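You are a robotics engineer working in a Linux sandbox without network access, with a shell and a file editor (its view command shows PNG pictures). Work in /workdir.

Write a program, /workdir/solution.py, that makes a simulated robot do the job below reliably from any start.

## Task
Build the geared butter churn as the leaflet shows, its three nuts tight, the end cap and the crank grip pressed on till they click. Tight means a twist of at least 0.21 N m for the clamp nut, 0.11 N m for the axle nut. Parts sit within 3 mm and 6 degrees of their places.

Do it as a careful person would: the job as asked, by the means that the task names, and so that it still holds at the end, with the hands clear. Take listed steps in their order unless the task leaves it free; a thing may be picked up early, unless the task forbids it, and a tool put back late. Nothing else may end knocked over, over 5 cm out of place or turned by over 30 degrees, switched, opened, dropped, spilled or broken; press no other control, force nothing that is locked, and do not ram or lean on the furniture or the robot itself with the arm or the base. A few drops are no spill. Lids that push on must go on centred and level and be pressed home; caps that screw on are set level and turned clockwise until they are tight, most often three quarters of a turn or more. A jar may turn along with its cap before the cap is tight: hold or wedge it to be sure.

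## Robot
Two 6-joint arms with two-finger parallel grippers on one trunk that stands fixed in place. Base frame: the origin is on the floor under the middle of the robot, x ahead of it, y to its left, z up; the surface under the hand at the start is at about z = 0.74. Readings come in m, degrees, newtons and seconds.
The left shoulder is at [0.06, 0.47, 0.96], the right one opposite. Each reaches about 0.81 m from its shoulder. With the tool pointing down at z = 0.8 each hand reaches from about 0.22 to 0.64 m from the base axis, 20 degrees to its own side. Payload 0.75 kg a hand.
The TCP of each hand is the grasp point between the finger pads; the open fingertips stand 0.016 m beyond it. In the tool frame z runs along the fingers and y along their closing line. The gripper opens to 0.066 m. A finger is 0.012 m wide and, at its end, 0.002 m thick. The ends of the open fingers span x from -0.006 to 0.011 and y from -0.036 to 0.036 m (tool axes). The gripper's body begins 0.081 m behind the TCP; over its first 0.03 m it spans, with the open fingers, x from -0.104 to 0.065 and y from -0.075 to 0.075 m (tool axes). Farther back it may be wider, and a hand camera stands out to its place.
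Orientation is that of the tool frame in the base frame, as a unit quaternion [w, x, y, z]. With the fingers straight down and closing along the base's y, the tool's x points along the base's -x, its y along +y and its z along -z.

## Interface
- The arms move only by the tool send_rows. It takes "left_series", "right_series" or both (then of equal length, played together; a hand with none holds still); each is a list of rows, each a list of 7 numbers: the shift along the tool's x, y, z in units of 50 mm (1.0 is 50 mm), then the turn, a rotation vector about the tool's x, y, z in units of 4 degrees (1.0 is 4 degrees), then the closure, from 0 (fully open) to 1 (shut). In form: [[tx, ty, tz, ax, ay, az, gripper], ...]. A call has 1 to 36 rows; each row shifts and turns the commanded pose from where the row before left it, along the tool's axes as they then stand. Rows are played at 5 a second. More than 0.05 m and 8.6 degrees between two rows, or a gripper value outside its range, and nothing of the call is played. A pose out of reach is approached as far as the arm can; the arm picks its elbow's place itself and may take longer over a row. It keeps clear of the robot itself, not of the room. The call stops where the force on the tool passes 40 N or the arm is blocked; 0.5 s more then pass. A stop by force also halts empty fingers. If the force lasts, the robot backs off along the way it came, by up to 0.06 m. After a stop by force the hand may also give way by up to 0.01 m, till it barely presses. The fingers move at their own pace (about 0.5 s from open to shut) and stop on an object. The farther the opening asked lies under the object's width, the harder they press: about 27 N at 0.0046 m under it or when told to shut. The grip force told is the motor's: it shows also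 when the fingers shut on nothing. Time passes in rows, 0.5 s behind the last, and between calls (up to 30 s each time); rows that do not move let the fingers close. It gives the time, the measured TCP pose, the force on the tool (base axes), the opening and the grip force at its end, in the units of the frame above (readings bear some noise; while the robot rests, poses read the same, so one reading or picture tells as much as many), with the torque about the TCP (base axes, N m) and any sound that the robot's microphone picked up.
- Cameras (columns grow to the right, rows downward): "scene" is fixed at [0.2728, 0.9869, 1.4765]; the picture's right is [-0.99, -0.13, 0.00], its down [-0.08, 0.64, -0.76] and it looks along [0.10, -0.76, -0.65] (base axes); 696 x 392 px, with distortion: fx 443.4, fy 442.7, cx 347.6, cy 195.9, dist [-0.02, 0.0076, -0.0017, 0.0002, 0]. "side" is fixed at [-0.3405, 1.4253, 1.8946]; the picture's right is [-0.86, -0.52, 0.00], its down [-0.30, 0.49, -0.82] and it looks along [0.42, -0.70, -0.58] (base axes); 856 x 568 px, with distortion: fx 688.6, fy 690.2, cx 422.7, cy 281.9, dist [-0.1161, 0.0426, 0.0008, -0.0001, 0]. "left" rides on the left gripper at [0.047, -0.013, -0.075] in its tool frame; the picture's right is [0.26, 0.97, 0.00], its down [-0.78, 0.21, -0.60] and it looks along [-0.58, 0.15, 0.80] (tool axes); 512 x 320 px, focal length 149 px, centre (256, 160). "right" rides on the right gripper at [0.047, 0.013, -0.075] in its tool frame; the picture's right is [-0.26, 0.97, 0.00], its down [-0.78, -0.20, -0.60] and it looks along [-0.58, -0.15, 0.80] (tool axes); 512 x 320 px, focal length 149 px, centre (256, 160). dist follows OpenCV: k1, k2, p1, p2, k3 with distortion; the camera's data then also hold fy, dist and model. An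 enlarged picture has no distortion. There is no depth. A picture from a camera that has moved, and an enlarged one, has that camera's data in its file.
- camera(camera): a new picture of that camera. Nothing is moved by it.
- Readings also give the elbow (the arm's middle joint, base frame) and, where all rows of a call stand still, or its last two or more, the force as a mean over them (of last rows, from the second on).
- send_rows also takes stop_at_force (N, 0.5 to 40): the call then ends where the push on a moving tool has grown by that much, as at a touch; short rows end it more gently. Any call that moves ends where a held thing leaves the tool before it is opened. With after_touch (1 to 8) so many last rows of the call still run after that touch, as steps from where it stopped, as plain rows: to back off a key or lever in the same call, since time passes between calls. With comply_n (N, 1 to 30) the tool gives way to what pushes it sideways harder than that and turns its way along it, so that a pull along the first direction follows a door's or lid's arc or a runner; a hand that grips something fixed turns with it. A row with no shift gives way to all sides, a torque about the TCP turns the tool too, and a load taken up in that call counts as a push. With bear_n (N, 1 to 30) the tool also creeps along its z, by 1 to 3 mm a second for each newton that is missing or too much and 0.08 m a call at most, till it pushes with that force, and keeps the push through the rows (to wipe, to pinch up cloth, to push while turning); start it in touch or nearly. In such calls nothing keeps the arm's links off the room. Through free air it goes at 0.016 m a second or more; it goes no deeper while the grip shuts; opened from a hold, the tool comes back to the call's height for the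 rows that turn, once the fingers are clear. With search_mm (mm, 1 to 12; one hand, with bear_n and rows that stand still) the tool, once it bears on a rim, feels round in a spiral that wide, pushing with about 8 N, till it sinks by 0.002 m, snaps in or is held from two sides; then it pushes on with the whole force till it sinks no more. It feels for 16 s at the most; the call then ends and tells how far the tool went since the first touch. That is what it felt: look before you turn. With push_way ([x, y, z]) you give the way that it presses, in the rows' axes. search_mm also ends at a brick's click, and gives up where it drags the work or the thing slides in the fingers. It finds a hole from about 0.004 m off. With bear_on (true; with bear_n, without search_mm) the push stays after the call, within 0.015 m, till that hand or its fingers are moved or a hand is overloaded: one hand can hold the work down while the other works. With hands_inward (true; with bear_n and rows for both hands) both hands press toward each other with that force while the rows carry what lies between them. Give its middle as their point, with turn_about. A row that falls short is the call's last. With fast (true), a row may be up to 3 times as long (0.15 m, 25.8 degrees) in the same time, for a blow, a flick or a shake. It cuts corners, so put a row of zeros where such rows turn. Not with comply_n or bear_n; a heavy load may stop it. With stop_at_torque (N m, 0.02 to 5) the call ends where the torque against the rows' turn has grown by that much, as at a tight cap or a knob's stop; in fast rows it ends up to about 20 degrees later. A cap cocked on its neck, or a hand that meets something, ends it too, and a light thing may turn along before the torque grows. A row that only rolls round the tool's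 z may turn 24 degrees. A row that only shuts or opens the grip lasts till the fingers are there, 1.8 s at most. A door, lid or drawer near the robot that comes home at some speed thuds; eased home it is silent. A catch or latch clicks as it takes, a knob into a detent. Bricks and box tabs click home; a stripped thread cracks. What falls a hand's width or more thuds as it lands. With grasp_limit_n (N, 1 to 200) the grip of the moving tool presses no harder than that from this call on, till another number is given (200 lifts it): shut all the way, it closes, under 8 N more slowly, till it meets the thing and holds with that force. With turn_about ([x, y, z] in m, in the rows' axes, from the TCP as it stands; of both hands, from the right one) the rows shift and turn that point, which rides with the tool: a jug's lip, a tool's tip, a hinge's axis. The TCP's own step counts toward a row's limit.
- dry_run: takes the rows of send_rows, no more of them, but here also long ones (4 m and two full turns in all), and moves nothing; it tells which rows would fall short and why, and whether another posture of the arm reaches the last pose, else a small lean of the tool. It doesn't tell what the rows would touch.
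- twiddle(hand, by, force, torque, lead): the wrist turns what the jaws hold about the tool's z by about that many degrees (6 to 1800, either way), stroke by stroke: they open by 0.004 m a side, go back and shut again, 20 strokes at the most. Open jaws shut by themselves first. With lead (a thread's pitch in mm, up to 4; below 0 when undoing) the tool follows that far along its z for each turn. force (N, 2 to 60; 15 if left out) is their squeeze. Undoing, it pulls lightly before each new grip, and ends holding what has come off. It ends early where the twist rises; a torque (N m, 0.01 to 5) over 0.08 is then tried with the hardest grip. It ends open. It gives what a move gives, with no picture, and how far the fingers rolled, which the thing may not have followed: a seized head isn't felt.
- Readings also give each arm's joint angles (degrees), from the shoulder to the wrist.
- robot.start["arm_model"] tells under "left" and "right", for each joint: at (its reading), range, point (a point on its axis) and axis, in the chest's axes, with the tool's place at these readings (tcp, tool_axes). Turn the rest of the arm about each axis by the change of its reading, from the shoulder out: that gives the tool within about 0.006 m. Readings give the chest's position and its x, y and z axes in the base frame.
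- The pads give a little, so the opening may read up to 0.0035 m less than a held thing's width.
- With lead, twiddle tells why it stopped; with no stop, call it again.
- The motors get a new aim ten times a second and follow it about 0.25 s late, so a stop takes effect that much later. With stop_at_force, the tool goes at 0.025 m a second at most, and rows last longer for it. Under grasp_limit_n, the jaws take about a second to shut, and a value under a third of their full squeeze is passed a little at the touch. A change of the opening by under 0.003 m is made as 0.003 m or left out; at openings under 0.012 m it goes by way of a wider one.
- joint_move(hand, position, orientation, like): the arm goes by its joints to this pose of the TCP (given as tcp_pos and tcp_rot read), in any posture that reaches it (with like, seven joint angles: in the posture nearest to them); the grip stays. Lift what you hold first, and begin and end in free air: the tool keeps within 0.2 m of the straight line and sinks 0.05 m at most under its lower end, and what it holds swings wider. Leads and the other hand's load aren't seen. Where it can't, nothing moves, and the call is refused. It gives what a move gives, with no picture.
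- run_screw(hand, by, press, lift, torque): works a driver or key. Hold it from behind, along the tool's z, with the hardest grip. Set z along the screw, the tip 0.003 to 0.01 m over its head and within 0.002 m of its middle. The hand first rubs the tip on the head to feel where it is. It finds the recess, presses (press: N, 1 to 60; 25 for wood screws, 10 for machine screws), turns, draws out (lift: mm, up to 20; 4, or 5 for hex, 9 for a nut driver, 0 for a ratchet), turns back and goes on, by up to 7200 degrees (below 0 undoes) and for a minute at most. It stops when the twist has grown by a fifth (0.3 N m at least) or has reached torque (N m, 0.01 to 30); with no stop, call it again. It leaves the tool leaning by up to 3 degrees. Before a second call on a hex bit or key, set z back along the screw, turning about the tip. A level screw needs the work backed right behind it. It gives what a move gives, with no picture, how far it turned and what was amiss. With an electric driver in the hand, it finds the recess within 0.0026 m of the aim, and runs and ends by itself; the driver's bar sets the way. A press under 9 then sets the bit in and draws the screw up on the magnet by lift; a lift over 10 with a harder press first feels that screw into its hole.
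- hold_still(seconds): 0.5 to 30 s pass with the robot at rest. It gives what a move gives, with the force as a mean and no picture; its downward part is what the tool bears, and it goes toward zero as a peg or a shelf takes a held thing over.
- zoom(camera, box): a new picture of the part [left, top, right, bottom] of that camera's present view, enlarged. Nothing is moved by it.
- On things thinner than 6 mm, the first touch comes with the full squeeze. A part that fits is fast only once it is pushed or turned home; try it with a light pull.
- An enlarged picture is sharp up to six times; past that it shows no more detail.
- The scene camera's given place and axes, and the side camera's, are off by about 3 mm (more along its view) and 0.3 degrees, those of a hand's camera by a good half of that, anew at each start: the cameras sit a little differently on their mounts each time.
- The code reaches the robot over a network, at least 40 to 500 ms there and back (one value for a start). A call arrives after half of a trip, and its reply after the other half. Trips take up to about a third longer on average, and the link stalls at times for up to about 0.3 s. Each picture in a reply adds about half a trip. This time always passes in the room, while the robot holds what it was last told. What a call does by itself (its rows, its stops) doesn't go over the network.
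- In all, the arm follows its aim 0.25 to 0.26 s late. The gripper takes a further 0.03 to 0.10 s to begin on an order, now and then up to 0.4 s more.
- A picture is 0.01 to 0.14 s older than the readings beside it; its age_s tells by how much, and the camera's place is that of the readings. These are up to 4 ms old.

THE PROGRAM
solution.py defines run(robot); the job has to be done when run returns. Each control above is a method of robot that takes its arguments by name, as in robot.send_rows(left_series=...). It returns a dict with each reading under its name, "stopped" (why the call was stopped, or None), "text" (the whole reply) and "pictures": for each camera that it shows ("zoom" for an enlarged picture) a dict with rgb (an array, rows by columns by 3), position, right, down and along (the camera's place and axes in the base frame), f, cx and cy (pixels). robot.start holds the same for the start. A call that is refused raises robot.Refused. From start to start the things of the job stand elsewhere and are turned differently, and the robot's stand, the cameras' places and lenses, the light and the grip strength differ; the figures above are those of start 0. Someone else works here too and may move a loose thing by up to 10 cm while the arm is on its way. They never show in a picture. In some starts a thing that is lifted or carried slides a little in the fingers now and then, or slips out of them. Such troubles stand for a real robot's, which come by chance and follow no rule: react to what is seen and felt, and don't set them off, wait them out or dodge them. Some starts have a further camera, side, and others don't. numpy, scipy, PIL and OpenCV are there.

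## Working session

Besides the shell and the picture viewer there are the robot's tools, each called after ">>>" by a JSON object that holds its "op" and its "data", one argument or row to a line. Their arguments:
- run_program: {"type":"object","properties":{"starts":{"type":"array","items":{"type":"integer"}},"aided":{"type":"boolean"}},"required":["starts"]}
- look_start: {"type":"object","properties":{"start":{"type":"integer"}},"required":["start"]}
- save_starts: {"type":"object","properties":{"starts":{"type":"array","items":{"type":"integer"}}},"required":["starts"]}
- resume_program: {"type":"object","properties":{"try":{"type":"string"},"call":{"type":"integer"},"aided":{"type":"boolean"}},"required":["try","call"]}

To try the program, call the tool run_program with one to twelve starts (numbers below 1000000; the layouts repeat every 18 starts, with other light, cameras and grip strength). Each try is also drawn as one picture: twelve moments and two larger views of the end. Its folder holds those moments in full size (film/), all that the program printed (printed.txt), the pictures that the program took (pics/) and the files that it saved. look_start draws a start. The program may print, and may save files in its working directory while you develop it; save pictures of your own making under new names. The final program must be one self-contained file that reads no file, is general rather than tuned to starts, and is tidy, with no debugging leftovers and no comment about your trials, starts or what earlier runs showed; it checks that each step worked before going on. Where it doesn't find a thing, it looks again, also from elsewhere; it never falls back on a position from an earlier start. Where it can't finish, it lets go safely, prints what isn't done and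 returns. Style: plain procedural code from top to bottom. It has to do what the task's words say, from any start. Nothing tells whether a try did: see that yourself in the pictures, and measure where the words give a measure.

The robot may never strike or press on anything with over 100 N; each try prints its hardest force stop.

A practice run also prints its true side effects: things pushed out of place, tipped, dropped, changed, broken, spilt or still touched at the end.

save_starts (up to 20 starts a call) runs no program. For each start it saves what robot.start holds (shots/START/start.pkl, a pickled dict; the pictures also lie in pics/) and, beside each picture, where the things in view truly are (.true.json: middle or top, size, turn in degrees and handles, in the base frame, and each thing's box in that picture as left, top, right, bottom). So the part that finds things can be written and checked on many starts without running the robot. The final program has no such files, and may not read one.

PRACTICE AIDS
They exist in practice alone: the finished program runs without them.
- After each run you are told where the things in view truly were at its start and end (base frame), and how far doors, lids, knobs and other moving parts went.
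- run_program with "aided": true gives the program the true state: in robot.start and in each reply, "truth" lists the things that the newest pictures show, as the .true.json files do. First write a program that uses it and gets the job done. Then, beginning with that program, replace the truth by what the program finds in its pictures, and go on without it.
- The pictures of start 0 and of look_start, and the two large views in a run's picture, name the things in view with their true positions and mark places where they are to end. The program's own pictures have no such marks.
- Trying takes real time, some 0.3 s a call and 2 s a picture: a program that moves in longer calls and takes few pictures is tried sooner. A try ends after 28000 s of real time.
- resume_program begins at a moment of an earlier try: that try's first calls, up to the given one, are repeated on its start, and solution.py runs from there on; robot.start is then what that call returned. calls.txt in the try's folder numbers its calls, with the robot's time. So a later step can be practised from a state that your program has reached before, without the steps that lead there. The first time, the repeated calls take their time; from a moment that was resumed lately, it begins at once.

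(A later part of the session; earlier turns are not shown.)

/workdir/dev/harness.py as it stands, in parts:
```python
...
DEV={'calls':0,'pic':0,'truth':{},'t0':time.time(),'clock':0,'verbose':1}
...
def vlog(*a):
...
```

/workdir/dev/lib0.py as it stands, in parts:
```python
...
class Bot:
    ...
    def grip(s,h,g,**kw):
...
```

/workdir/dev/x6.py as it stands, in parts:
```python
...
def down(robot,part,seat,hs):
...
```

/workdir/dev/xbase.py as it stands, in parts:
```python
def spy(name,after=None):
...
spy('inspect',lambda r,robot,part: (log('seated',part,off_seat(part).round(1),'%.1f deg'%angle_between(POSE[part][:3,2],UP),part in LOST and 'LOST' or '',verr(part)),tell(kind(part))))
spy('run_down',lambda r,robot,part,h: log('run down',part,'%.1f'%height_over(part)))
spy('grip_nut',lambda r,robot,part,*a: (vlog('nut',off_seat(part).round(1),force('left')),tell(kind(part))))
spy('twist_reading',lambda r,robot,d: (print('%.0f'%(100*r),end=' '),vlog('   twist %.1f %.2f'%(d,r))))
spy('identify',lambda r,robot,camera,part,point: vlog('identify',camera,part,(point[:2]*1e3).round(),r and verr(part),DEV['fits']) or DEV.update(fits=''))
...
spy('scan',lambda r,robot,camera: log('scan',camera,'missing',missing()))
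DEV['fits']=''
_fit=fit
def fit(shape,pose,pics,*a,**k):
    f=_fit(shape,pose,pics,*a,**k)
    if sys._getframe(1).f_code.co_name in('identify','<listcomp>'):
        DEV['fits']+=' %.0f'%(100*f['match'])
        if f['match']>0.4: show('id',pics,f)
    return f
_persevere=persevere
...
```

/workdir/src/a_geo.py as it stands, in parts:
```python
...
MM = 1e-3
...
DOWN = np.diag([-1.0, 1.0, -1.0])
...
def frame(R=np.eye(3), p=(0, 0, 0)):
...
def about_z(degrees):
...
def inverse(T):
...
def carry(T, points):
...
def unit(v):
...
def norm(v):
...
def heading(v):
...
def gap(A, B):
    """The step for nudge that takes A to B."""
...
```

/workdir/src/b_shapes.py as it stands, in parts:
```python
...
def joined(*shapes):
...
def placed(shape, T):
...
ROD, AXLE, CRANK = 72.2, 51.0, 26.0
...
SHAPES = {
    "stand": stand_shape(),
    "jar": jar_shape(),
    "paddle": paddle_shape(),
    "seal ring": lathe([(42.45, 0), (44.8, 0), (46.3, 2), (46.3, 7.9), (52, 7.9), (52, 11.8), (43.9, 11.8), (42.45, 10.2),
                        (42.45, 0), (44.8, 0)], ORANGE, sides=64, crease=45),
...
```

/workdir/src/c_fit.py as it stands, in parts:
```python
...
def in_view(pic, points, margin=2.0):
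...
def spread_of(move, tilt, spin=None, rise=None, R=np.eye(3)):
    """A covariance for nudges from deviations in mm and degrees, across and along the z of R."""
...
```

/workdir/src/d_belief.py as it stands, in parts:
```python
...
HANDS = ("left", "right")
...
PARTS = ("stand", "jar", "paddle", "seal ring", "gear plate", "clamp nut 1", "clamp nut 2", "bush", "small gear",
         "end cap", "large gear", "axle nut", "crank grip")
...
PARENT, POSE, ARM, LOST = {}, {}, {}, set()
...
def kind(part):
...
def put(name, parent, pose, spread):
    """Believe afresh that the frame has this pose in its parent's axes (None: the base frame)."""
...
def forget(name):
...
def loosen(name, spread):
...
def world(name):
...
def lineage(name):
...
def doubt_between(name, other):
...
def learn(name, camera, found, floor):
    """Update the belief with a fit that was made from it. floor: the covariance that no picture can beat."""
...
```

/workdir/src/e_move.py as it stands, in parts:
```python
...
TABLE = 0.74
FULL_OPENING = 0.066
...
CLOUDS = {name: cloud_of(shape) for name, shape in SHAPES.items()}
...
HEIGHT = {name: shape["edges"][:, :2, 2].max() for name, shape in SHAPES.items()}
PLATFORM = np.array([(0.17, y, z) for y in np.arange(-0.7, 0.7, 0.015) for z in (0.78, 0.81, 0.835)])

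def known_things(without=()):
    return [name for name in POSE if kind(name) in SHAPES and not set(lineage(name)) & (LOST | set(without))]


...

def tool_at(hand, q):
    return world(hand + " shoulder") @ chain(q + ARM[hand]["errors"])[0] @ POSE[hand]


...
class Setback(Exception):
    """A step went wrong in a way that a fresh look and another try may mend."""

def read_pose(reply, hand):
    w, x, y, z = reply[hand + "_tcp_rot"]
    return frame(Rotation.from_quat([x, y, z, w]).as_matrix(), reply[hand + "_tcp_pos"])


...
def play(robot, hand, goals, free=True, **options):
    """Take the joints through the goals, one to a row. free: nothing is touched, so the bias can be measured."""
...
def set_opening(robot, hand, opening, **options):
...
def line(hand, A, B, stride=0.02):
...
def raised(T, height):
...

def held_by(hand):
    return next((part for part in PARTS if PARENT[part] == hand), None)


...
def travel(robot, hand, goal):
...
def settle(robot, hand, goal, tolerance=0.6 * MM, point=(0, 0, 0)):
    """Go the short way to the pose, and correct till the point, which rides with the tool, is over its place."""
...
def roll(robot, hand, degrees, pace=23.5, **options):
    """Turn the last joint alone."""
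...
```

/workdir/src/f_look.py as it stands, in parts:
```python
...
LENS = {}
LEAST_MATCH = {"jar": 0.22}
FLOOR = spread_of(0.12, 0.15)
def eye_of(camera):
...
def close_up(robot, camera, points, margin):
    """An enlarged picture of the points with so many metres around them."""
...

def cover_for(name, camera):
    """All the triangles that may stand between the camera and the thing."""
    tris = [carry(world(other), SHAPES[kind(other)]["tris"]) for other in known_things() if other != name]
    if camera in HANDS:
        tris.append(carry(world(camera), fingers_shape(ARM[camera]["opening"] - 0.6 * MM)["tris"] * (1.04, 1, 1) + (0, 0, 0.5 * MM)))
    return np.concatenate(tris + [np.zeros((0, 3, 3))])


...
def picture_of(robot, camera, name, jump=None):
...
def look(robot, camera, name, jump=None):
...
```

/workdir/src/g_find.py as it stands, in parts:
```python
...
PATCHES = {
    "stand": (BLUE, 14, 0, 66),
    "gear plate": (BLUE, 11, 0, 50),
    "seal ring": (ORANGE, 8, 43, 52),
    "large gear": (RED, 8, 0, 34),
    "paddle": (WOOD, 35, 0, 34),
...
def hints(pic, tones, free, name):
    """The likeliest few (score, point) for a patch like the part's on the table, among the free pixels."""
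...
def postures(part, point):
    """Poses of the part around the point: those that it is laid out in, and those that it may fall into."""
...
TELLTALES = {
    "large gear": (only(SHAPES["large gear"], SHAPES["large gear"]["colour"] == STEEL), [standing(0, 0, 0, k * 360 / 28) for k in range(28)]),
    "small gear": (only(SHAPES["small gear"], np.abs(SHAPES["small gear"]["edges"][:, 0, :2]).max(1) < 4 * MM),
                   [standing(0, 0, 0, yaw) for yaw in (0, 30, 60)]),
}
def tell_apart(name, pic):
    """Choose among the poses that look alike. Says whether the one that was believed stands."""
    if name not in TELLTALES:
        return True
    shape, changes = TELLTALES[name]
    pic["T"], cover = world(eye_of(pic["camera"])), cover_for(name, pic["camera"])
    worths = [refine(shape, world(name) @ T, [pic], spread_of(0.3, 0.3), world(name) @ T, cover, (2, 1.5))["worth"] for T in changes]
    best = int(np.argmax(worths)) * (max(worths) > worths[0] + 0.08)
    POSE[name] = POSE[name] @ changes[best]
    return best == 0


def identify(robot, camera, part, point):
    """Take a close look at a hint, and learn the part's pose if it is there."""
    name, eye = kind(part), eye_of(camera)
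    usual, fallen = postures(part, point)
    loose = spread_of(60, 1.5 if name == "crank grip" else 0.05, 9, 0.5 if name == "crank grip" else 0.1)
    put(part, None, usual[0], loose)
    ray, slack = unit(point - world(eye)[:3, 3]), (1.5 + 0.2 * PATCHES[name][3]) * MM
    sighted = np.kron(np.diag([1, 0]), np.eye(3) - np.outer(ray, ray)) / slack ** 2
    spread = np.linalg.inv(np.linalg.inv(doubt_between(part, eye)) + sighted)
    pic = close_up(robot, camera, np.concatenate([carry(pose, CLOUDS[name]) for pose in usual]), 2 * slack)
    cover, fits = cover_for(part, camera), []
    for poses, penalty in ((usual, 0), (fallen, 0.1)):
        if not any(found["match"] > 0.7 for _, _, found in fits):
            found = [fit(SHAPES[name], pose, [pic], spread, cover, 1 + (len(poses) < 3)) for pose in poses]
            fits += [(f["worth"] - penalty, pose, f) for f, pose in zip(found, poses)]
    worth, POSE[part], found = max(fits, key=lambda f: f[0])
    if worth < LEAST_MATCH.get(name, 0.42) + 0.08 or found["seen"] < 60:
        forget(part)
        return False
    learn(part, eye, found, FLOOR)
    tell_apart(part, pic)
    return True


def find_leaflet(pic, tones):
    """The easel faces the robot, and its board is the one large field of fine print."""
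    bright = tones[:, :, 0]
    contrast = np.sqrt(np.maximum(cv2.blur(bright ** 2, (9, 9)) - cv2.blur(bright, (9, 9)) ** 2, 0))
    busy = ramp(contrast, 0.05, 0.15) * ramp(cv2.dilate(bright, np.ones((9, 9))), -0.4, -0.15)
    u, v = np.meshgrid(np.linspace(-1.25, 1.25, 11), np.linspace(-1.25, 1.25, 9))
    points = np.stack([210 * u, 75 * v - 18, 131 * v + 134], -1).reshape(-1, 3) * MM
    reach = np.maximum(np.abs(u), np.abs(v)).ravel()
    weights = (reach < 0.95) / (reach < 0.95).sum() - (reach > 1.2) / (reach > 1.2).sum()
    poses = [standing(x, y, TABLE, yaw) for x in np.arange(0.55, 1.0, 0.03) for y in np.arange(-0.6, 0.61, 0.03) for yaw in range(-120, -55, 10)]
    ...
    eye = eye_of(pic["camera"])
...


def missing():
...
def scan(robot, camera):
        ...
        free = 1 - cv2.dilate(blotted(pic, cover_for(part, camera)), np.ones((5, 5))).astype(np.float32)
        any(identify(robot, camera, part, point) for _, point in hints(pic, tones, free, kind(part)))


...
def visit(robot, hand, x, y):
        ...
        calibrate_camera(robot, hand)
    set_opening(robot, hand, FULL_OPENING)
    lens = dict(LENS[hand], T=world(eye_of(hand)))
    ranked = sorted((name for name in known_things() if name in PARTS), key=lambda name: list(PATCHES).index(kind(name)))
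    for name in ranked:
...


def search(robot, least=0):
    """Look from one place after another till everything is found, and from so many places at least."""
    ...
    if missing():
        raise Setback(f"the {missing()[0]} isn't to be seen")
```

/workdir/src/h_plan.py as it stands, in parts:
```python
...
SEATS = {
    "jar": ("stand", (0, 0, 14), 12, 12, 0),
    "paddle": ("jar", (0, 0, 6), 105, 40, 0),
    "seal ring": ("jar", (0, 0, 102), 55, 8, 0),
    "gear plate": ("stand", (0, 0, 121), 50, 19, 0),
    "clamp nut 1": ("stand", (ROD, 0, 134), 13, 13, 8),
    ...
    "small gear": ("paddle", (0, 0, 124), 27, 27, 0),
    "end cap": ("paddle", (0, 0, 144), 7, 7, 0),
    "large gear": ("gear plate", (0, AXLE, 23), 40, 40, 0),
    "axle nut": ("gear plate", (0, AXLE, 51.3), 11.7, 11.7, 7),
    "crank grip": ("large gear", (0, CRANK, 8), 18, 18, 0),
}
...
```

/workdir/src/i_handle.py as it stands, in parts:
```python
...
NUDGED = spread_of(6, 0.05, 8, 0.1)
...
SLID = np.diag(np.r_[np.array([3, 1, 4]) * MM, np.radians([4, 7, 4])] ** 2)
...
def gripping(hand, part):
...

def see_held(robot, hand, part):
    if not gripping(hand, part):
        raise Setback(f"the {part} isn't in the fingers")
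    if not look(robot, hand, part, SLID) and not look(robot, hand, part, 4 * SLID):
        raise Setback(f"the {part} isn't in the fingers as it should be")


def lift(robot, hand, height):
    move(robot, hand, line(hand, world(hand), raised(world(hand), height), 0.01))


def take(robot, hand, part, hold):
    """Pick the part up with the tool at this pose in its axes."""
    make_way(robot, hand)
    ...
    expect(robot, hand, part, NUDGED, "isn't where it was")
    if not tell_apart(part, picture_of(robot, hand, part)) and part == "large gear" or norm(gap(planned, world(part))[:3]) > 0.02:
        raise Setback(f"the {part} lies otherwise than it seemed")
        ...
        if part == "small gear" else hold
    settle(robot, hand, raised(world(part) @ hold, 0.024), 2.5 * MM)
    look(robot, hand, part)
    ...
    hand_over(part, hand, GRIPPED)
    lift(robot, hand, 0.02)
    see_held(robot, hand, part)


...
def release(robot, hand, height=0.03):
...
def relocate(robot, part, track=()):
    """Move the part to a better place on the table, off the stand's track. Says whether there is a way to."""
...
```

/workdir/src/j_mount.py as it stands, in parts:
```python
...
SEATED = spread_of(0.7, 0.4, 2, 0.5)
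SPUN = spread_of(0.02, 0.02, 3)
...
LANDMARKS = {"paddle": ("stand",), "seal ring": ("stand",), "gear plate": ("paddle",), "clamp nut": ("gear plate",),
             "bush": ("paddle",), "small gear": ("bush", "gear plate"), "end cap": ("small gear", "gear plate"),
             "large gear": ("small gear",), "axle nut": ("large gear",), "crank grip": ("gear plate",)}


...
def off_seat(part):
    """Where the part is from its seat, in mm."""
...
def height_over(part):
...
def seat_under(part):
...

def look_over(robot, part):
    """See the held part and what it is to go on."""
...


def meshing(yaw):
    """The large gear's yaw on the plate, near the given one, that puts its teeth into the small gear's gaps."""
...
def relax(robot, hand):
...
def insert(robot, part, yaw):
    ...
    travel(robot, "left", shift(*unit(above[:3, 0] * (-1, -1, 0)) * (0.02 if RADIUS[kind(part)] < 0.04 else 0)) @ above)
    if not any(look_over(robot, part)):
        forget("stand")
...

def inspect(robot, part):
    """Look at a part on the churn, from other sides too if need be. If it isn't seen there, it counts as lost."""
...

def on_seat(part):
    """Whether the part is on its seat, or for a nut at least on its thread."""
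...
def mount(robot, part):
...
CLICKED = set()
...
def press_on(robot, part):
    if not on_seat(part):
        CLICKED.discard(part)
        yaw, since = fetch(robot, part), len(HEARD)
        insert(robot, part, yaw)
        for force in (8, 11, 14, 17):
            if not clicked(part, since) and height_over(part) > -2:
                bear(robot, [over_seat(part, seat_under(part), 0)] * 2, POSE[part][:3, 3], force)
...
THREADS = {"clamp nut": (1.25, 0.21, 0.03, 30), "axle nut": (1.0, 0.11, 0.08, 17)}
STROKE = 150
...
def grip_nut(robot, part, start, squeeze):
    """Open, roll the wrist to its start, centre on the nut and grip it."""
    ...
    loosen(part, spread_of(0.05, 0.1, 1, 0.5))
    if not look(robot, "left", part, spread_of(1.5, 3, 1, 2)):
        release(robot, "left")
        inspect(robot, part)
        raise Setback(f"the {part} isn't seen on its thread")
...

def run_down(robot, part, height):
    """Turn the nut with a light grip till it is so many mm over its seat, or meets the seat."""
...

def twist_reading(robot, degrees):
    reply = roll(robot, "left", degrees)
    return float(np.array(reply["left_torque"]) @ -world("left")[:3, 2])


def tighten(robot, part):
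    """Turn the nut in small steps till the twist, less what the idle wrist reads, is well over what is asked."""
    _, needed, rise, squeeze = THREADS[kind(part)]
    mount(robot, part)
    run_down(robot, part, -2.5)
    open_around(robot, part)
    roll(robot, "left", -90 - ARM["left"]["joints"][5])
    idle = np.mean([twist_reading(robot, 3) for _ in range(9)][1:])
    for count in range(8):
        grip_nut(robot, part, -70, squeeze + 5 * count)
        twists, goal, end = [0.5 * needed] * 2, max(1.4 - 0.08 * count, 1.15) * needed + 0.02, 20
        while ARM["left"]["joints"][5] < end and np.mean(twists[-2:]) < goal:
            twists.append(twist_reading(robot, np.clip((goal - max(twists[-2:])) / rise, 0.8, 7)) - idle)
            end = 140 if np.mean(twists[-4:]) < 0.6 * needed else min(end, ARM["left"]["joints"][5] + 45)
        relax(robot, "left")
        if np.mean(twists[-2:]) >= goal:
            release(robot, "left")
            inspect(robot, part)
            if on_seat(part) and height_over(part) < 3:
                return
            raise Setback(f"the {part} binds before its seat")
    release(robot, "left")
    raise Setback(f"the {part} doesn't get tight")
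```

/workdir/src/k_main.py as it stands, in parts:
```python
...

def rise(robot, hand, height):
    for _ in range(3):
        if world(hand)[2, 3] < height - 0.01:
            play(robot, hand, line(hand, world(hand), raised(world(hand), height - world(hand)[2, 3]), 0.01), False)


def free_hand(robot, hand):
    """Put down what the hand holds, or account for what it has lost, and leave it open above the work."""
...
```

```bash
cd /workdir; cp -r src bak/src_ctx6; sed -n 1,154p src/b_shapes.py | cut -c1-150
```

```text
# ---------------------------------------------------------------- shapes of the parts (mm)

def loft(rings, colour, crease=25.0, strength=1.0):
    """A surface through closed rings of points, listed from the underside out, up and in again."""
    V = np.array(rings, float) * MM
    W = np.roll(V, -1, axis=1)
    normal = unit(np.cross(W[1:] - V[:-1], V[1:] - W[:-1]))
    tris = np.concatenate([np.stack([V[:-1], W[:-1], W[1:]], 2).reshape(-1, 3, 3),
                           np.stack([V[:-1], W[1:], V[1:]], 2).reshape(-1, 3, 3)])
    tris = tris[np.linalg.norm(np.cross(tris[:, 1] - tris[:, 0], tris[:, 2] - tris[:, 0]), axis=1) > 1e-12]
    edges = np.concatenate([np.stack([V[1:-1], W[1:-1], normal[:-1], normal[1:]], 2).reshape(-1, 4, 3),
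                            np.stack([V[:-1], V[1:], normal, np.roll(normal, 1, axis=1)], 2).reshape(-1, 4, 3)])
    bend = np.degrees(np.arccos(np.clip((edges[:, 2] * edges[:, 3]).sum(1), -1, 1)))
    real = (bend > 0.5) & (np.linalg.norm(edges[:, 1] - edges[:, 0], axis=1) > 1e-6)
    n = int(real.sum())
    return {"tris": tris, "edges": edges[real], "sharp": bend[real] > crease,
            "colour": np.full(n, colour), "strength": np.full(n, strength)}


def circle(radius, sides=48, centre=(0, 0), start=0.0):
    a = np.radians(start + np.arange(sides) * 360.0 / sides)
    return np.c_[np.cos(a), np.sin(a)] * radius + centre


def level(outline, z):
    return np.c_[outline, np.full(len(outline), float(z))]


def lathe(profile, colour, centre=(0, 0), sides=48, start=0.0, **options):
    return loft([level(circle(r, sides, centre, start), z) for r, z in profile], colour, **options)


def slab(outline, low, high, colour, **options):
    middle = outline * 0 + outline.mean(0)
    return loft([level(middle, low), level(outline, low), level(outline, high), level(middle, high)], colour, **options)


def joined(*shapes):
    return {key: np.concatenate([s[key] for s in shapes]) for key in shapes[0]}


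def placed(shape, T):
    edges = shape["edges"] @ T[:3, :3].T
    edges[:, :2] += T[:3, 3]
    return dict(shape, tris=carry(T, shape["tris"]), edges=edges)


def arc(radius, first, last, pieces, centre=(0, 0)):
    a = np.radians(np.linspace(first, last, pieces + 1))
    return np.c_[np.cos(a), np.sin(a)] * radius + centre


def teeth(count, flank, phase=0.0):
    """A gear's outline from one flank, given as (radius, half width) from root to tip."""
    tooth = [(r, -np.arcsin(w / r)) for r, w in flank] + [(r, np.arcsin(w / r)) for r, w in flank[::-1]]
    return np.array([(r * np.cos(a + b), r * np.sin(a + b))
                     for b in np.radians(phase + np.arange(count) * 360.0 / count) for r, a in tooth])


def hole(radius, low, high, colour, centre=(0, 0), sides=20):
    return lathe([(radius + 0.1, high), (radius, high), (radius, low), (radius + 0.1, low)], colour, centre, sides, crease=45)


def knob(radius, collar, collar_top, bore, colour):
    """A nut or bush: a round body on a narrower collar, bored through."""
    return lathe([(bore, 0), (collar, 0), (collar, collar_top), (radius - 0.6, collar_top), (radius, collar_top + 0.6),
                  (radius, 15.4), (radius - 0.6, 16), (bore + 0.9, 16), (bore, 15.1), (bore, 0), (collar, 0)], colour, crease=40)


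def stand_shape():
    corners = ((70, 42), (-70, 42), (-70, -42), (70, -42))
    base = np.concatenate([arc(20, 90 * k, 90 * k + 90, 3, c) for k, c in enumerate(corners)])
    ring = lathe([(58, 12.3), (58, 25), (53.4, 25), (53.2, 18), (53.2, 12.3), (58, 12.3)], BLUE)
    rods = [lathe([(4, 12.3), (4, 146), (3, 147), (0, 147)], STEEL, (x, 0), 16, crease=50) for x in (-ROD, ROD)]
    return joined(slab(base, 2.7, 12.3, BLUE), ring, *rods)


def jar_shape():
    wall = lathe([(0, 0), (47, 0), (50, 4.2), (50, 110), (46.45, 110), (46.45, 7.6), (0, 7.6)], GLASS, sides=64, crease=60)
    pin = lathe([(3, 7.6), (3, 44.3), (1, 46), (0, 46)], STEEL, sides=12, crease=70)
    return joined(dict(wall, tris=wall["tris"][:0]), pin)


def paddle_shape():
    corners = ((36, 62), (-36, 62), (-36, 4), (36, 4))
    face = np.concatenate([arc(4, 90 * k, 90 * k + 90, 2, c) for k, c in enumerate(corners)])
    blade = placed(slab(face, -3, 3, WOOD, crease=60), frame(about_x(90)))
    square = 2.9 * np.sqrt(2)
    return joined(blade, placed(blade, frame(about_z(90))),
                  lathe([(0, 0), (9, 0), (9, 71), (6.5, 74), (0, 74)], WOOD, sides=24, crease=70),
                  lathe([(4, 74), (4, 124), (0, 124)], STEEL, sides=16),
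                  lathe([(square, 124), (square, 141), (0.7 * square, 144), (0, 144)], STEEL, sides=4, start=45),
                  lathe([(2, 144), (2, 149.8), (1.1, 151), (0, 151)], STEEL, sides=12, crease=70))


def plate_shape():
    rim = np.concatenate([arc(14, -90, 90, 8, (ROD, 0)), arc(53.15, 15.3, 72.4, 8), arc(16.1, -1.1, 181.1, 10, (0, AXLE))[1:-1],
                          arc(53.15, 107.6, 164.7, 8), arc(14, 90, 270, 8, (-ROD, 0)), arc(53.15, 195.3, 344.7, 20)])
    return joined(slab(rim, 7.4, 12.6, BLUE, crease=40), hole(8.75, 7.4, 12.6, BLUE, sides=24),
                  hole(4.9, 7.4, 12.6, BLUE, (ROD, 0)), hole(4.9, 7.4, 12.6, BLUE, (-ROD, 0)),
                  lathe([(38, 0), (41, 0), (41, 7)], BLUE, strength=0.0),
                  lathe([(11, 12.6), (11, 22.9), (0, 22.9)], BLUE, (0, AXLE), 24),
                  lathe([(4, 22.9), (4, 51.2), (2.6, 51.3), (2.6, 62), (1.6, 63), (0, 63)], STEEL, (0, AXLE), 16))


def small_gear_shape():
    bore = circle(3.3 * np.sqrt(2), 4, start=45)
    return joined(slab(teeth(12, [(12, 1.83), (15.24, 1.57), (17.46, 0.55)]), 0, 8, WHITE, crease=40),
                  lathe([(9, 8), (9, 18), (0, 18)], WHITE), loft([level(bore * 1.02, 18), level(bore, 18), level(bore, 0)], WHITE))


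def large_gear_shape():
    return joined(slab(teeth(28, [(32.08, 1.95), (35.29, 1.57), (37.42, 0.58)]), 0, 8, RED, crease=40),
                  lathe([(11, 8), (11, 28), (4.3, 28), (4.3, 0)], RED),
                  lathe([(2.9, 8), (2.9, 24.5), (1.7, 26), (0, 26)], STEEL, (0, CRANK), 16))


def leaflet_shape():
    board = slab(np.array([(210, 0), (210, 302), (-210, 302), (-210, 0)]), -3, 0, WHITE)
    return placed(board, frame(about_x(60), (0, -94 * MM, 3 * MM)))


def fingers_shape(opening):
    """Both fingers in the tool's axes. Their inner faces lean apart toward the palm."""
    face = np.array([(-1.4, 16), (8.7, 16), (19.3, -39), *arc(7.5, 45, -75, 5, (20.7, -50.5)),
                     (19.3, -60), (19.3, -81), (-19.3, -81), (-19.3, -59), (-24, -57), (-25.5, -52)])
    inner = np.c_[face[:, 0], 0.1013 * (16 - face[:, 1]), face[:, 1]]
    outer = np.c_[face[:, 0], [2, 2, 26.2] + [25.5] * 6 + [27, 28, 24, 24, 24, 24], face[:, 1]]
    one = placed(loft([inner * 0 + inner.mean(0), inner, outer, outer * 0 + outer.mean(0)], BLACK, crease=50), shift(y=opening / 2))
    one["strength"] = 1.0 * (one["edges"][:, :2, 2].max(1) > -45 * MM)
    return joined(one, dict(one, tris=(one["tris"] * (1, -1, 1))[:, ::-1], edges=one["edges"] * (1, -1, 1)))


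ROD, AXLE, CRANK = 72.2, 51.0, 26.0
BLUE, STEEL, GLASS, WOOD, ORANGE, BRASS, GREEN, WHITE, RED, BLACK = range(10)
SHAPES = {
    "stand": stand_shape(),
    "jar": jar_shape(),
    "paddle": paddle_shape(),
    "seal ring": lathe([(42.45, 0), (44.8, 0), (46.3, 2), (46.3, 7.9), (52, 7.9), (52, 11.8), (43.9, 11.8), (42.45, 10.2),
                        (42.45, 0), (44.8, 0)], ORANGE, sides=64, crease=45),
    "gear plate": plate_shape(),
    "clamp nut": knob(13.7, 8, 4, 4.2, BRASS),
    "bush": knob(11.9, 8, 6, 4.3, GREEN),
    "small gear": small_gear_shape(),
    "end cap": lathe([(0, 0), (7.45, 0), (7.85, 0.4), (7.85, 13), (4.9, 15), (0, 15)], RED, crease=60),
    "large gear": large_gear_shape(),
    "axle nut": knob(12.3, 7.5, 4, 3.3, BLACK),
    "crank grip": lathe([(0, 0), (8.7, 0), (9.5, 0.8), (9.5, 20), (11.5, 36), (10.4, 44.3), (5.2, 48), (0, 48)],
                        WOOD, sides=32, crease=70),
    "leaflet": leaflet_shape(),
}
```

```bash
cd /workdir; cat > /tmp/e.py <<'E'
import re
def sub(f,a,b,n=1):
    s=open('src/'+f).read(); assert s.count(a)>=1,(f,a); assert n!=1 or s.count(a)==1,(f,a,s.count(a)); open('src/'+f,'w').write(s.replace(a,b))
def cut(f,first,nxt,new):
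    s=open('src/'+f).read(); i=s.index(first); j=s.index(nxt,i) if nxt else len(s); open('src/'+f,'w').write(s[:i]+new+s[j:])
E
cat > /tmp/e1.py <<'E'
exec(open('/tmp/e.py').read())
cut('e_move.py','def known_things','def tool_at','''def known_things(without=(), even=()):
    """The things whose places are known, less those named and all that rides on them. even: though they are lost."""
    gone = (LOST - set(even)) | set(without)
    return [name for name in POSE if kind(name) in SHAPES and not set(lineage(name)) & gone]


def obstacles(without=()):
    things = known_things(tuple(without) + HANDS, even=["stand"])
    return np.concatenate([PLATFORM] + [carry(world(name), CLOUDS[kind(name)]) for name in things])


''')
sub('e_move.py','''def held_by(hand):''','''def rise(robot, hand, height):
    for _ in range(3):
        if world(hand)[2, 3] < height - 0.01:
            play(robot, hand, line(hand, world(hand), raised(world(hand), height - world(hand)[2, 3]), 0.012), False)


def held_by(hand):''')
sub('f_look.py','LEAST_MATCH = {"jar": 0.22}','LEAST_MATCH = {"jar": 0.22, "gear plate": 0.35}')
sub('f_look.py','''def cover_for(name, camera):''','''def cover_for(name, camera, without=()):''')
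sub('f_look.py','for other in known_things() if other != name]','for other in known_things(without) if other != name]')
sub('g_find.py','''    best = int(np.argmax(worths)) * (max(worths) > worths[0] + 0.08)''','''    best = int(np.argmax(worths)) * (max(worths) > max(worths[0] + 0.08, 0.3))''')
cut('g_find.py','def identify','def find_leaflet','''def identify(robot, camera, part, point):
    """Take a close look at a hint, and learn the part's pose if it is there, with all that sits on it."""
    name, eye, last = kind(part), eye_of(camera), POSE[part]
    shape = joined(*[placed(SHAPES[kind(other)], inverse(last) @ world(other)) for other in PARTS if part in lineage(other)])
    usual, fallen = postures(part, point)
    loose = spread_of(60, 1.5 if name == "crank grip" else 0.05, 9, 0.5 if name == "crank grip" else 0.1)
    put(part, None, usual[0], loose)
    ray, slack = unit(point - world(eye)[:3, 3]), (1.5 + 0.2 * PATCHES[name][3]) * MM
    sighted = np.kron(np.diag([1, 0]), np.eye(3) - np.outer(ray, ray)) / slack ** 2
    spread = np.linalg.inv(np.linalg.inv(doubt_between(part, eye)) + sighted)
    pic = close_up(robot, camera, np.concatenate([carry(pose, shape["edges"][:, 0]) for pose in usual]), 2 * slack)
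    cover, fits = cover_for(part, camera, [part]), []
    for poses, penalty in ((usual, 0), (fallen, 0.1)):
        if not any(found["match"] > 0.7 for _, _, found in fits):
            found = [fit(shape, pose, [pic], spread, cover, 1 + (len(poses) < 3)) for pose in poses]
            fits += [(f["worth"] - penalty, pose, f) for f, pose in zip(found, poses)]
    worth, POSE[part], found = max(fits, key=lambda f: f[0])
    if worth < (0.3 if part == "jar" else 0.5) or found["seen"] < 60:
        POSE[part] = last
        forget(part)
        return False
    learn(part, eye, found, FLOOR)
    tell_apart(part, pic)
    return True


''')
sub('g_find.py','''        any(identify(robot, camera, part, point) for _, point in hints(pic, tones, free, kind(part)))''',
'''        last = carry(world(part), (0, 0, PATCHES[kind(part)][1] * MM))
        points = [last] * bool(part == "stand" and last[2] > TABLE and in_view(pic, last)[0])
        any(identify(robot, camera, part, point) for point in points + [point for _, point in hints(pic, tones, free, kind(part))])''')
sub('g_find.py','''    set_opening(robot, hand, FULL_OPENING)
    lens =''','''    if not held_by(hand):
        set_opening(robot, hand, FULL_OPENING)
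    lens =''')
sub('g_find.py','for name in known_things() if name in PARTS','for name in known_things(HANDS) if name in PARTS')
cut('i_handle.py','def see_held','def lift','''def see_held(robot, hand, part):
    """See how the part lies in the fingers. Says whether it is seen there."""
    if not gripping(hand, part):
        raise Setback(f"the {part} isn't in the fingers")
    return look(robot, hand, part, SLID) or look(robot, hand, part, 4 * SLID)


def expect_held(robot, hand, part):
    if not see_held(robot, hand, part):
        raise Setback(f"the {part} isn't in the fingers as it should be")


''')
cut('i_handle.py','    if not tell_apart(part, picture_of','    settle(robot, hand, raised(world(part) @ hold, 0.024)','''    if part in TELLTALES:
        tell_apart(part, picture_of(robot, hand, part))
    change = gap(planned, world(part))
    if norm(change[:3]) > 0.02 or np.degrees(norm(change[3:])) > 20:
        raise Setback(f"the {part} lies otherwise than it seemed")
''')
sub('i_handle.py','''    lift(robot, hand, 0.02)
    see_held(''','''    lift(robot, hand, 0.02)
    expect_held(''')
sub('g_find.py','''    """Choose among the poses that look alike. Says whether the one that was believed stands."""
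    if name not in TELLTALES:
        return True
''','''    """Choose among the poses that look alike."""
''')
sub('g_find.py','''    POSE[name] = POSE[name] @ changes[best]
    return best == 0
''','''    POSE[name] = POSE[name] @ changes[best]
''')
sub('g_find.py','''    tell_apart(part, pic)
    return True''','''    if part in TELLTALES:
        tell_apart(part, pic)
    return True''')
sub('h_plan.py','"end cap": ("paddle", (0, 0, 144), 7, 7, 0)','"end cap": ("paddle", (0, 0, 144), 7, 7, 1.5)')
sub('h_plan.py','(0, CRANK, 8), 18, 18, 0)','(0, CRANK, 8), 18, 18, 1.5)')
sub('j_mount.py','"large gear": ("small gear",),','"large gear": ("clamp nut 1", "clamp nut 2", "small gear"),')
sub('j_mount.py','''"axle nut": ("large gear",), "crank grip"''','''"axle nut": ("large gear",),
             "crank grip"''')
cut('j_mount.py','def look_over','def meshing','''def see_crank(robot):
    """The large gear spins freely, and only its pin tells one tooth from the next."""
    loosen("large gear", SPUN)
    seen = look(robot, "left", "large gear")
    tell_apart("large gear", picture_of(robot, "left", "large gear"))
    return seen


def look_over(robot, part):
    """See the held part and what it is to go on. Says whether any of that is seen."""
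    expect_held(robot, "left", part)
    if part == "axle nut":
        loosen("large gear", SPUN)
    seen = [look(robot, "left", name) for name in LANDMARKS.get(kind(part), ())]
    return any(seen + [see_crank(robot) if part == "crank grip" else look(robot, "left", SEATS[part][0])])


''')
sub('j_mount.py','if not any(look_over(robot, part)):','if not look_over(robot, part):')
cut('j_mount.py','def inspect','def on_seat','''def hover_over(robot, part, side=0):
    top = carry(world(part), (0, 0, HEIGHT[kind(part)]))
    yaw, height = heading(top - ARM["left"]["shoulder"][:3, 3]) + side, max(top[2] + 0.06, 0.97)
    rise(robot, "left", height)
    set_opening(robot, "left", FULL_OPENING)
    travel(robot, "left", frame(about_z(yaw) @ DOWN, np.r_[top[:2] - about_z(yaw)[:2, 0] * 0.015, height]))


def inspect(robot, part):
    """Look at a part on the churn, from other sides too if need be. If it isn't seen there, it counts as lost."""
    jump = spread_of(1.5, 3, 5, 3)
    if look(robot, "left", part, jump):
        return
    for side in (0, 80, -80, 0):
        hover_over(robot, part, side)
        loosen("stand", NUDGED)
        if not any([look(robot, "left", name) for name in ("stand", "gear plate") if name != part and "stand" in lineage(name)]):
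            forget("stand")
            search(robot)
        elif look(robot, "left", part, jump) or look(robot, "left", part, 9 * jump):
            return
    forget(part)


''')
sub('j_mount.py','''        CLICKED.discard(part)
''','''        CLICKED.discard(part)
        if part == "crank grip":
            hover_over(robot, "large gear")
            see_crank(robot)
''')
cut('j_mount.py','def run_down',None,'''def twist_reading(robot, degrees):
    """Roll the wrist on by so much, and read the twist that it then gives."""
    reply = roll(robot, "left", degrees)
    if reply["stopped"]:
        raise Setback(reply["stopped"])
    return float(np.array(reply["left_torque"]) @ -world("left")[:3, 2])


def idle_twist(robot):
    """What the wrist reads when it turns nothing."""
    roll(robot, "left", -ARM["left"]["joints"][5] / 2)
    return np.mean([twist_reading(robot, 3) for _ in range(9)][1:])


def run_down(robot, part, height, idle):
    """Turn the nut with a light grip till it is so many mm over its seat, or meets the seat.
    Near the seat the turns are short, since fingers that slip far round a nut work it out of their grip."""
    arm, pitch = ARM["left"], THREADS[kind(part)][0]
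    for _ in range(16):
        grip_nut(robot, part, -STROKE, 15)
        width, met = arm["opening"], False
        while not met and arm["joints"][5] < STROKE - 12 and arm["opening"] > width - 1.5 * MM:
            before, free = arm["joints"][5], (height_over(part) - max(height, 2.8)) / pitch * 360
            met = twist_reading(robot, np.clip(free, 23, min(93, STROKE + 12 - before))) > idle + 0.1
            POSE[part] = raised(POSE[part], (before - arm["joints"][5]) / 360 * pitch * MM)
            if height_over(part) < height + 0.1 or met and height_over(part) < 3:
                return
    raise Setback(f"the {part} doesn't run down its thread")


def start_nut(robot, part, height):
    """Put the nut on and run it most of the way down. One clamp nut alone on its seat would lever the plate up."""
    mount(robot, part)
    run_down(robot, part, height, idle_twist(robot))
    release(robot, "left")


def tighten(robot, part):
    """Turn the nut in small steps till the twist, less what the idle wrist reads, is well over what is asked."""
    arm, (_, needed, rise_per_degree, squeeze) = ARM["left"], THREADS[kind(part)]
    mount(robot, part)
    idle = idle_twist(robot)
    run_down(robot, part, -2.5, idle)
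    for count in range(8):
        grip_nut(robot, part, -70, squeeze + 5 * count)
        twists, goal, end = [0.5 * needed] * 2, max(1.4 - 0.08 * count, 1.15) * needed + 0.02, 20
        width = arm["opening"]
        while arm["joints"][5] < end and np.mean(twists[-2:]) < goal and arm["opening"] > width - 1.5 * MM:
            twists.append(twist_reading(robot, np.clip((goal - max(twists[-2:])) / rise_per_degree, 0.8, 7)) - idle)
            end = 140 if np.mean(twists[-4:]) < 0.6 * needed else min(end, arm["joints"][5] + 45)
        relax(robot, "left")
        if np.mean(twists[-2:]) >= goal:
            release(robot, "left")
            inspect(robot, part)
            if on_seat(part) and height_over(part) < 3:
                return
            raise Setback(f"the {part} binds before its seat")
    raise Setback(f"the {part} doesn't get tight")
''')
cut('k_main.py','def rise','def run','''def draw_back(robot, hand):
    """Take the hand straight up from the work, with what it still holds or else open."""
    part = held_by(hand)
    set_opening(robot, hand, 0 if part else min(ARM[hand]["opening"] + 0.012, FULL_OPENING))
    if part and not gripping(hand, part):
        over_its_seat = hand == "left" and norm(off_seat(part)[:2]) < 25
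        forget(part)
        set_opening(robot, hand, 0.03)
        if over_its_seat:
            rise(robot, hand, min(world(hand)[2, 3] + 0.04, 1.0))
            put(part, SEATS[part][0], raised(seat_under(part), SEATS[part][4] * MM), SEATED)
            inspect(robot, part)
    rise(robot, hand, 1.03)


def put_down(robot, hand):
    part = held_by(hand)
    if part:
        see_held(robot, hand, part)
        if not relocate(robot, part):
            raise Setback(f"there is no place to put the {part} down")


def recover(robot):
    for hand in HANDS:
        draw_back(robot, hand)
    search(robot)
    for hand in HANDS:
        put_down(robot, hand)


def persevere(robot, step, *arguments):
    """Do the step. After a setback free the hands, find what is lost and try again. Says whether it got done."""
    patience, troubled = 14, False
    while patience > 0:
        try:
            if troubled:
                recover(robot)
            step(robot, *arguments)
            return True
        except (Setback, robot.Refused) as setback:
            print("Setback:", setback)
            patience, troubled = patience - (5 if isinstance(setback, Unseen) else 1), True
    return False


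def withdraw(robot):
    """Leave nothing in the hands, and take them clear of the work."""
    for hand in HANDS:
        for action in (draw_back, put_down, draw_back, put_down, park):
            try:
                action(robot, hand)
            except (Setback, robot.Refused) as setback:
                print("Setback:", setback)


''')
sub('e_move.py','''def read_pose(''','''class Unseen(Setback):
    """A whole search hasn't found a part."""


def read_pose(''')
sub('g_find.py','''raise Setback(f"the {missing()[0]} isn't to be seen")''','''raise Unseen(f"the {missing()[0]} isn't to be seen")''')
sub('j_mount.py','''    if not look(robot, "left", part, spread_of(1.5, 3, 1, 2)):
        release(robot, "left")
        inspect(robot, part)''','''    if not look(robot, "left", part, spread_of(1.5, 3, 1, 2)):
        release(robot, "left")
        inspect(robot, part)''')
E
python3 /tmp/e1.py
python3 - <<'E'
s=open('/workdir/dev/xbase.py').read()
s=s.replace("spy('run_down',lambda r,robot,part,h:","spy('run_down',lambda r,robot,part,h,idle:").replace("'%.1f'%height_over(part)))\nspy('grip_nut'","'%.1f'%height_over(part),'idle %.2f'%idle))\nspy('grip_nut'")
s=s.replace("(print('%.0f'%(100*r),end=' '),vlog(","(d<8 and d!=3 and print('%.0f'%(100*r),end=' '),vlog(")
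s=s.replace("DEV['fits']=''\n","""DEV['fits']=''
_refine=refine
def refine(*a,**k):
    f=_refine(*a,**k)
    if len(a)==7 and a[6]==(2,1.5): DEV.setdefault('tt',[]).append(round(100*f['worth']))
    return f
spy('tell_apart',lambda r,name,pic: vlog('tell_apart',name,pic['camera'],DEV['tt'][0],int(np.argmax(DEV['tt'])),sorted(DEV.pop('tt'))[-3:]))
""",1)
open('/workdir/dev/xbase.py','w').write(s)
E
python3 dev/lint.py x; dev/mk.sh; timeout 550 python3 dev/fake.py 1 2>&1 | tail -8 | cut -c1-200
```

```text
unused ['box', 'cloud_of', 'tool_at', 'traceback', 'truth_poses', 'upright_holds']
long [(1061, 144), (1070, 142), (1121, 145), (1277, 141), (1410, 141), (1427, 143), (1665, 144), (2072, 208), (2074, 163), (2084, 141), (2086, 209), (2087, 151), (2092, 190), (2101, 199), (2109, 241), (2116, 141), (2128, 142), (2129, 148), (2132, 181), (2133, 148), (2134, 185), (2135, 184), (2139, 154), (2140, 144), (2153, 164)]
2230 lines
[1389 1848s]   bear 8 z 955.5 F[0, 0, 0] T[0, 0, 0.4] w7.5 g0
[1390 1849s]   bear 13 z 940.4 F[0, 0, 0] T[0, 0, 0.4] w7.5 g0
[1393 1853s] seated crank grip [ 0.  -0.   1.5] 0.0 deg  err [ 33. 702. 166.] yaw 31/51 tilt 0/87
Setback: the crank grip doesn't click
[1393 1853s] RECOVER
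[1405 1868s] send_rows {'heard': 'snap'}
[1405 1868s]   bear 8 z 953.8 F[0, 0, 0] T[0, 0, 0.4] w7.5 g0
[1408 1872s] seated crank grip [ 0.  -0.   1.5] 0.0 deg  err [ 33. 702. 166.] yaw 31/51 tilt 0/87
```

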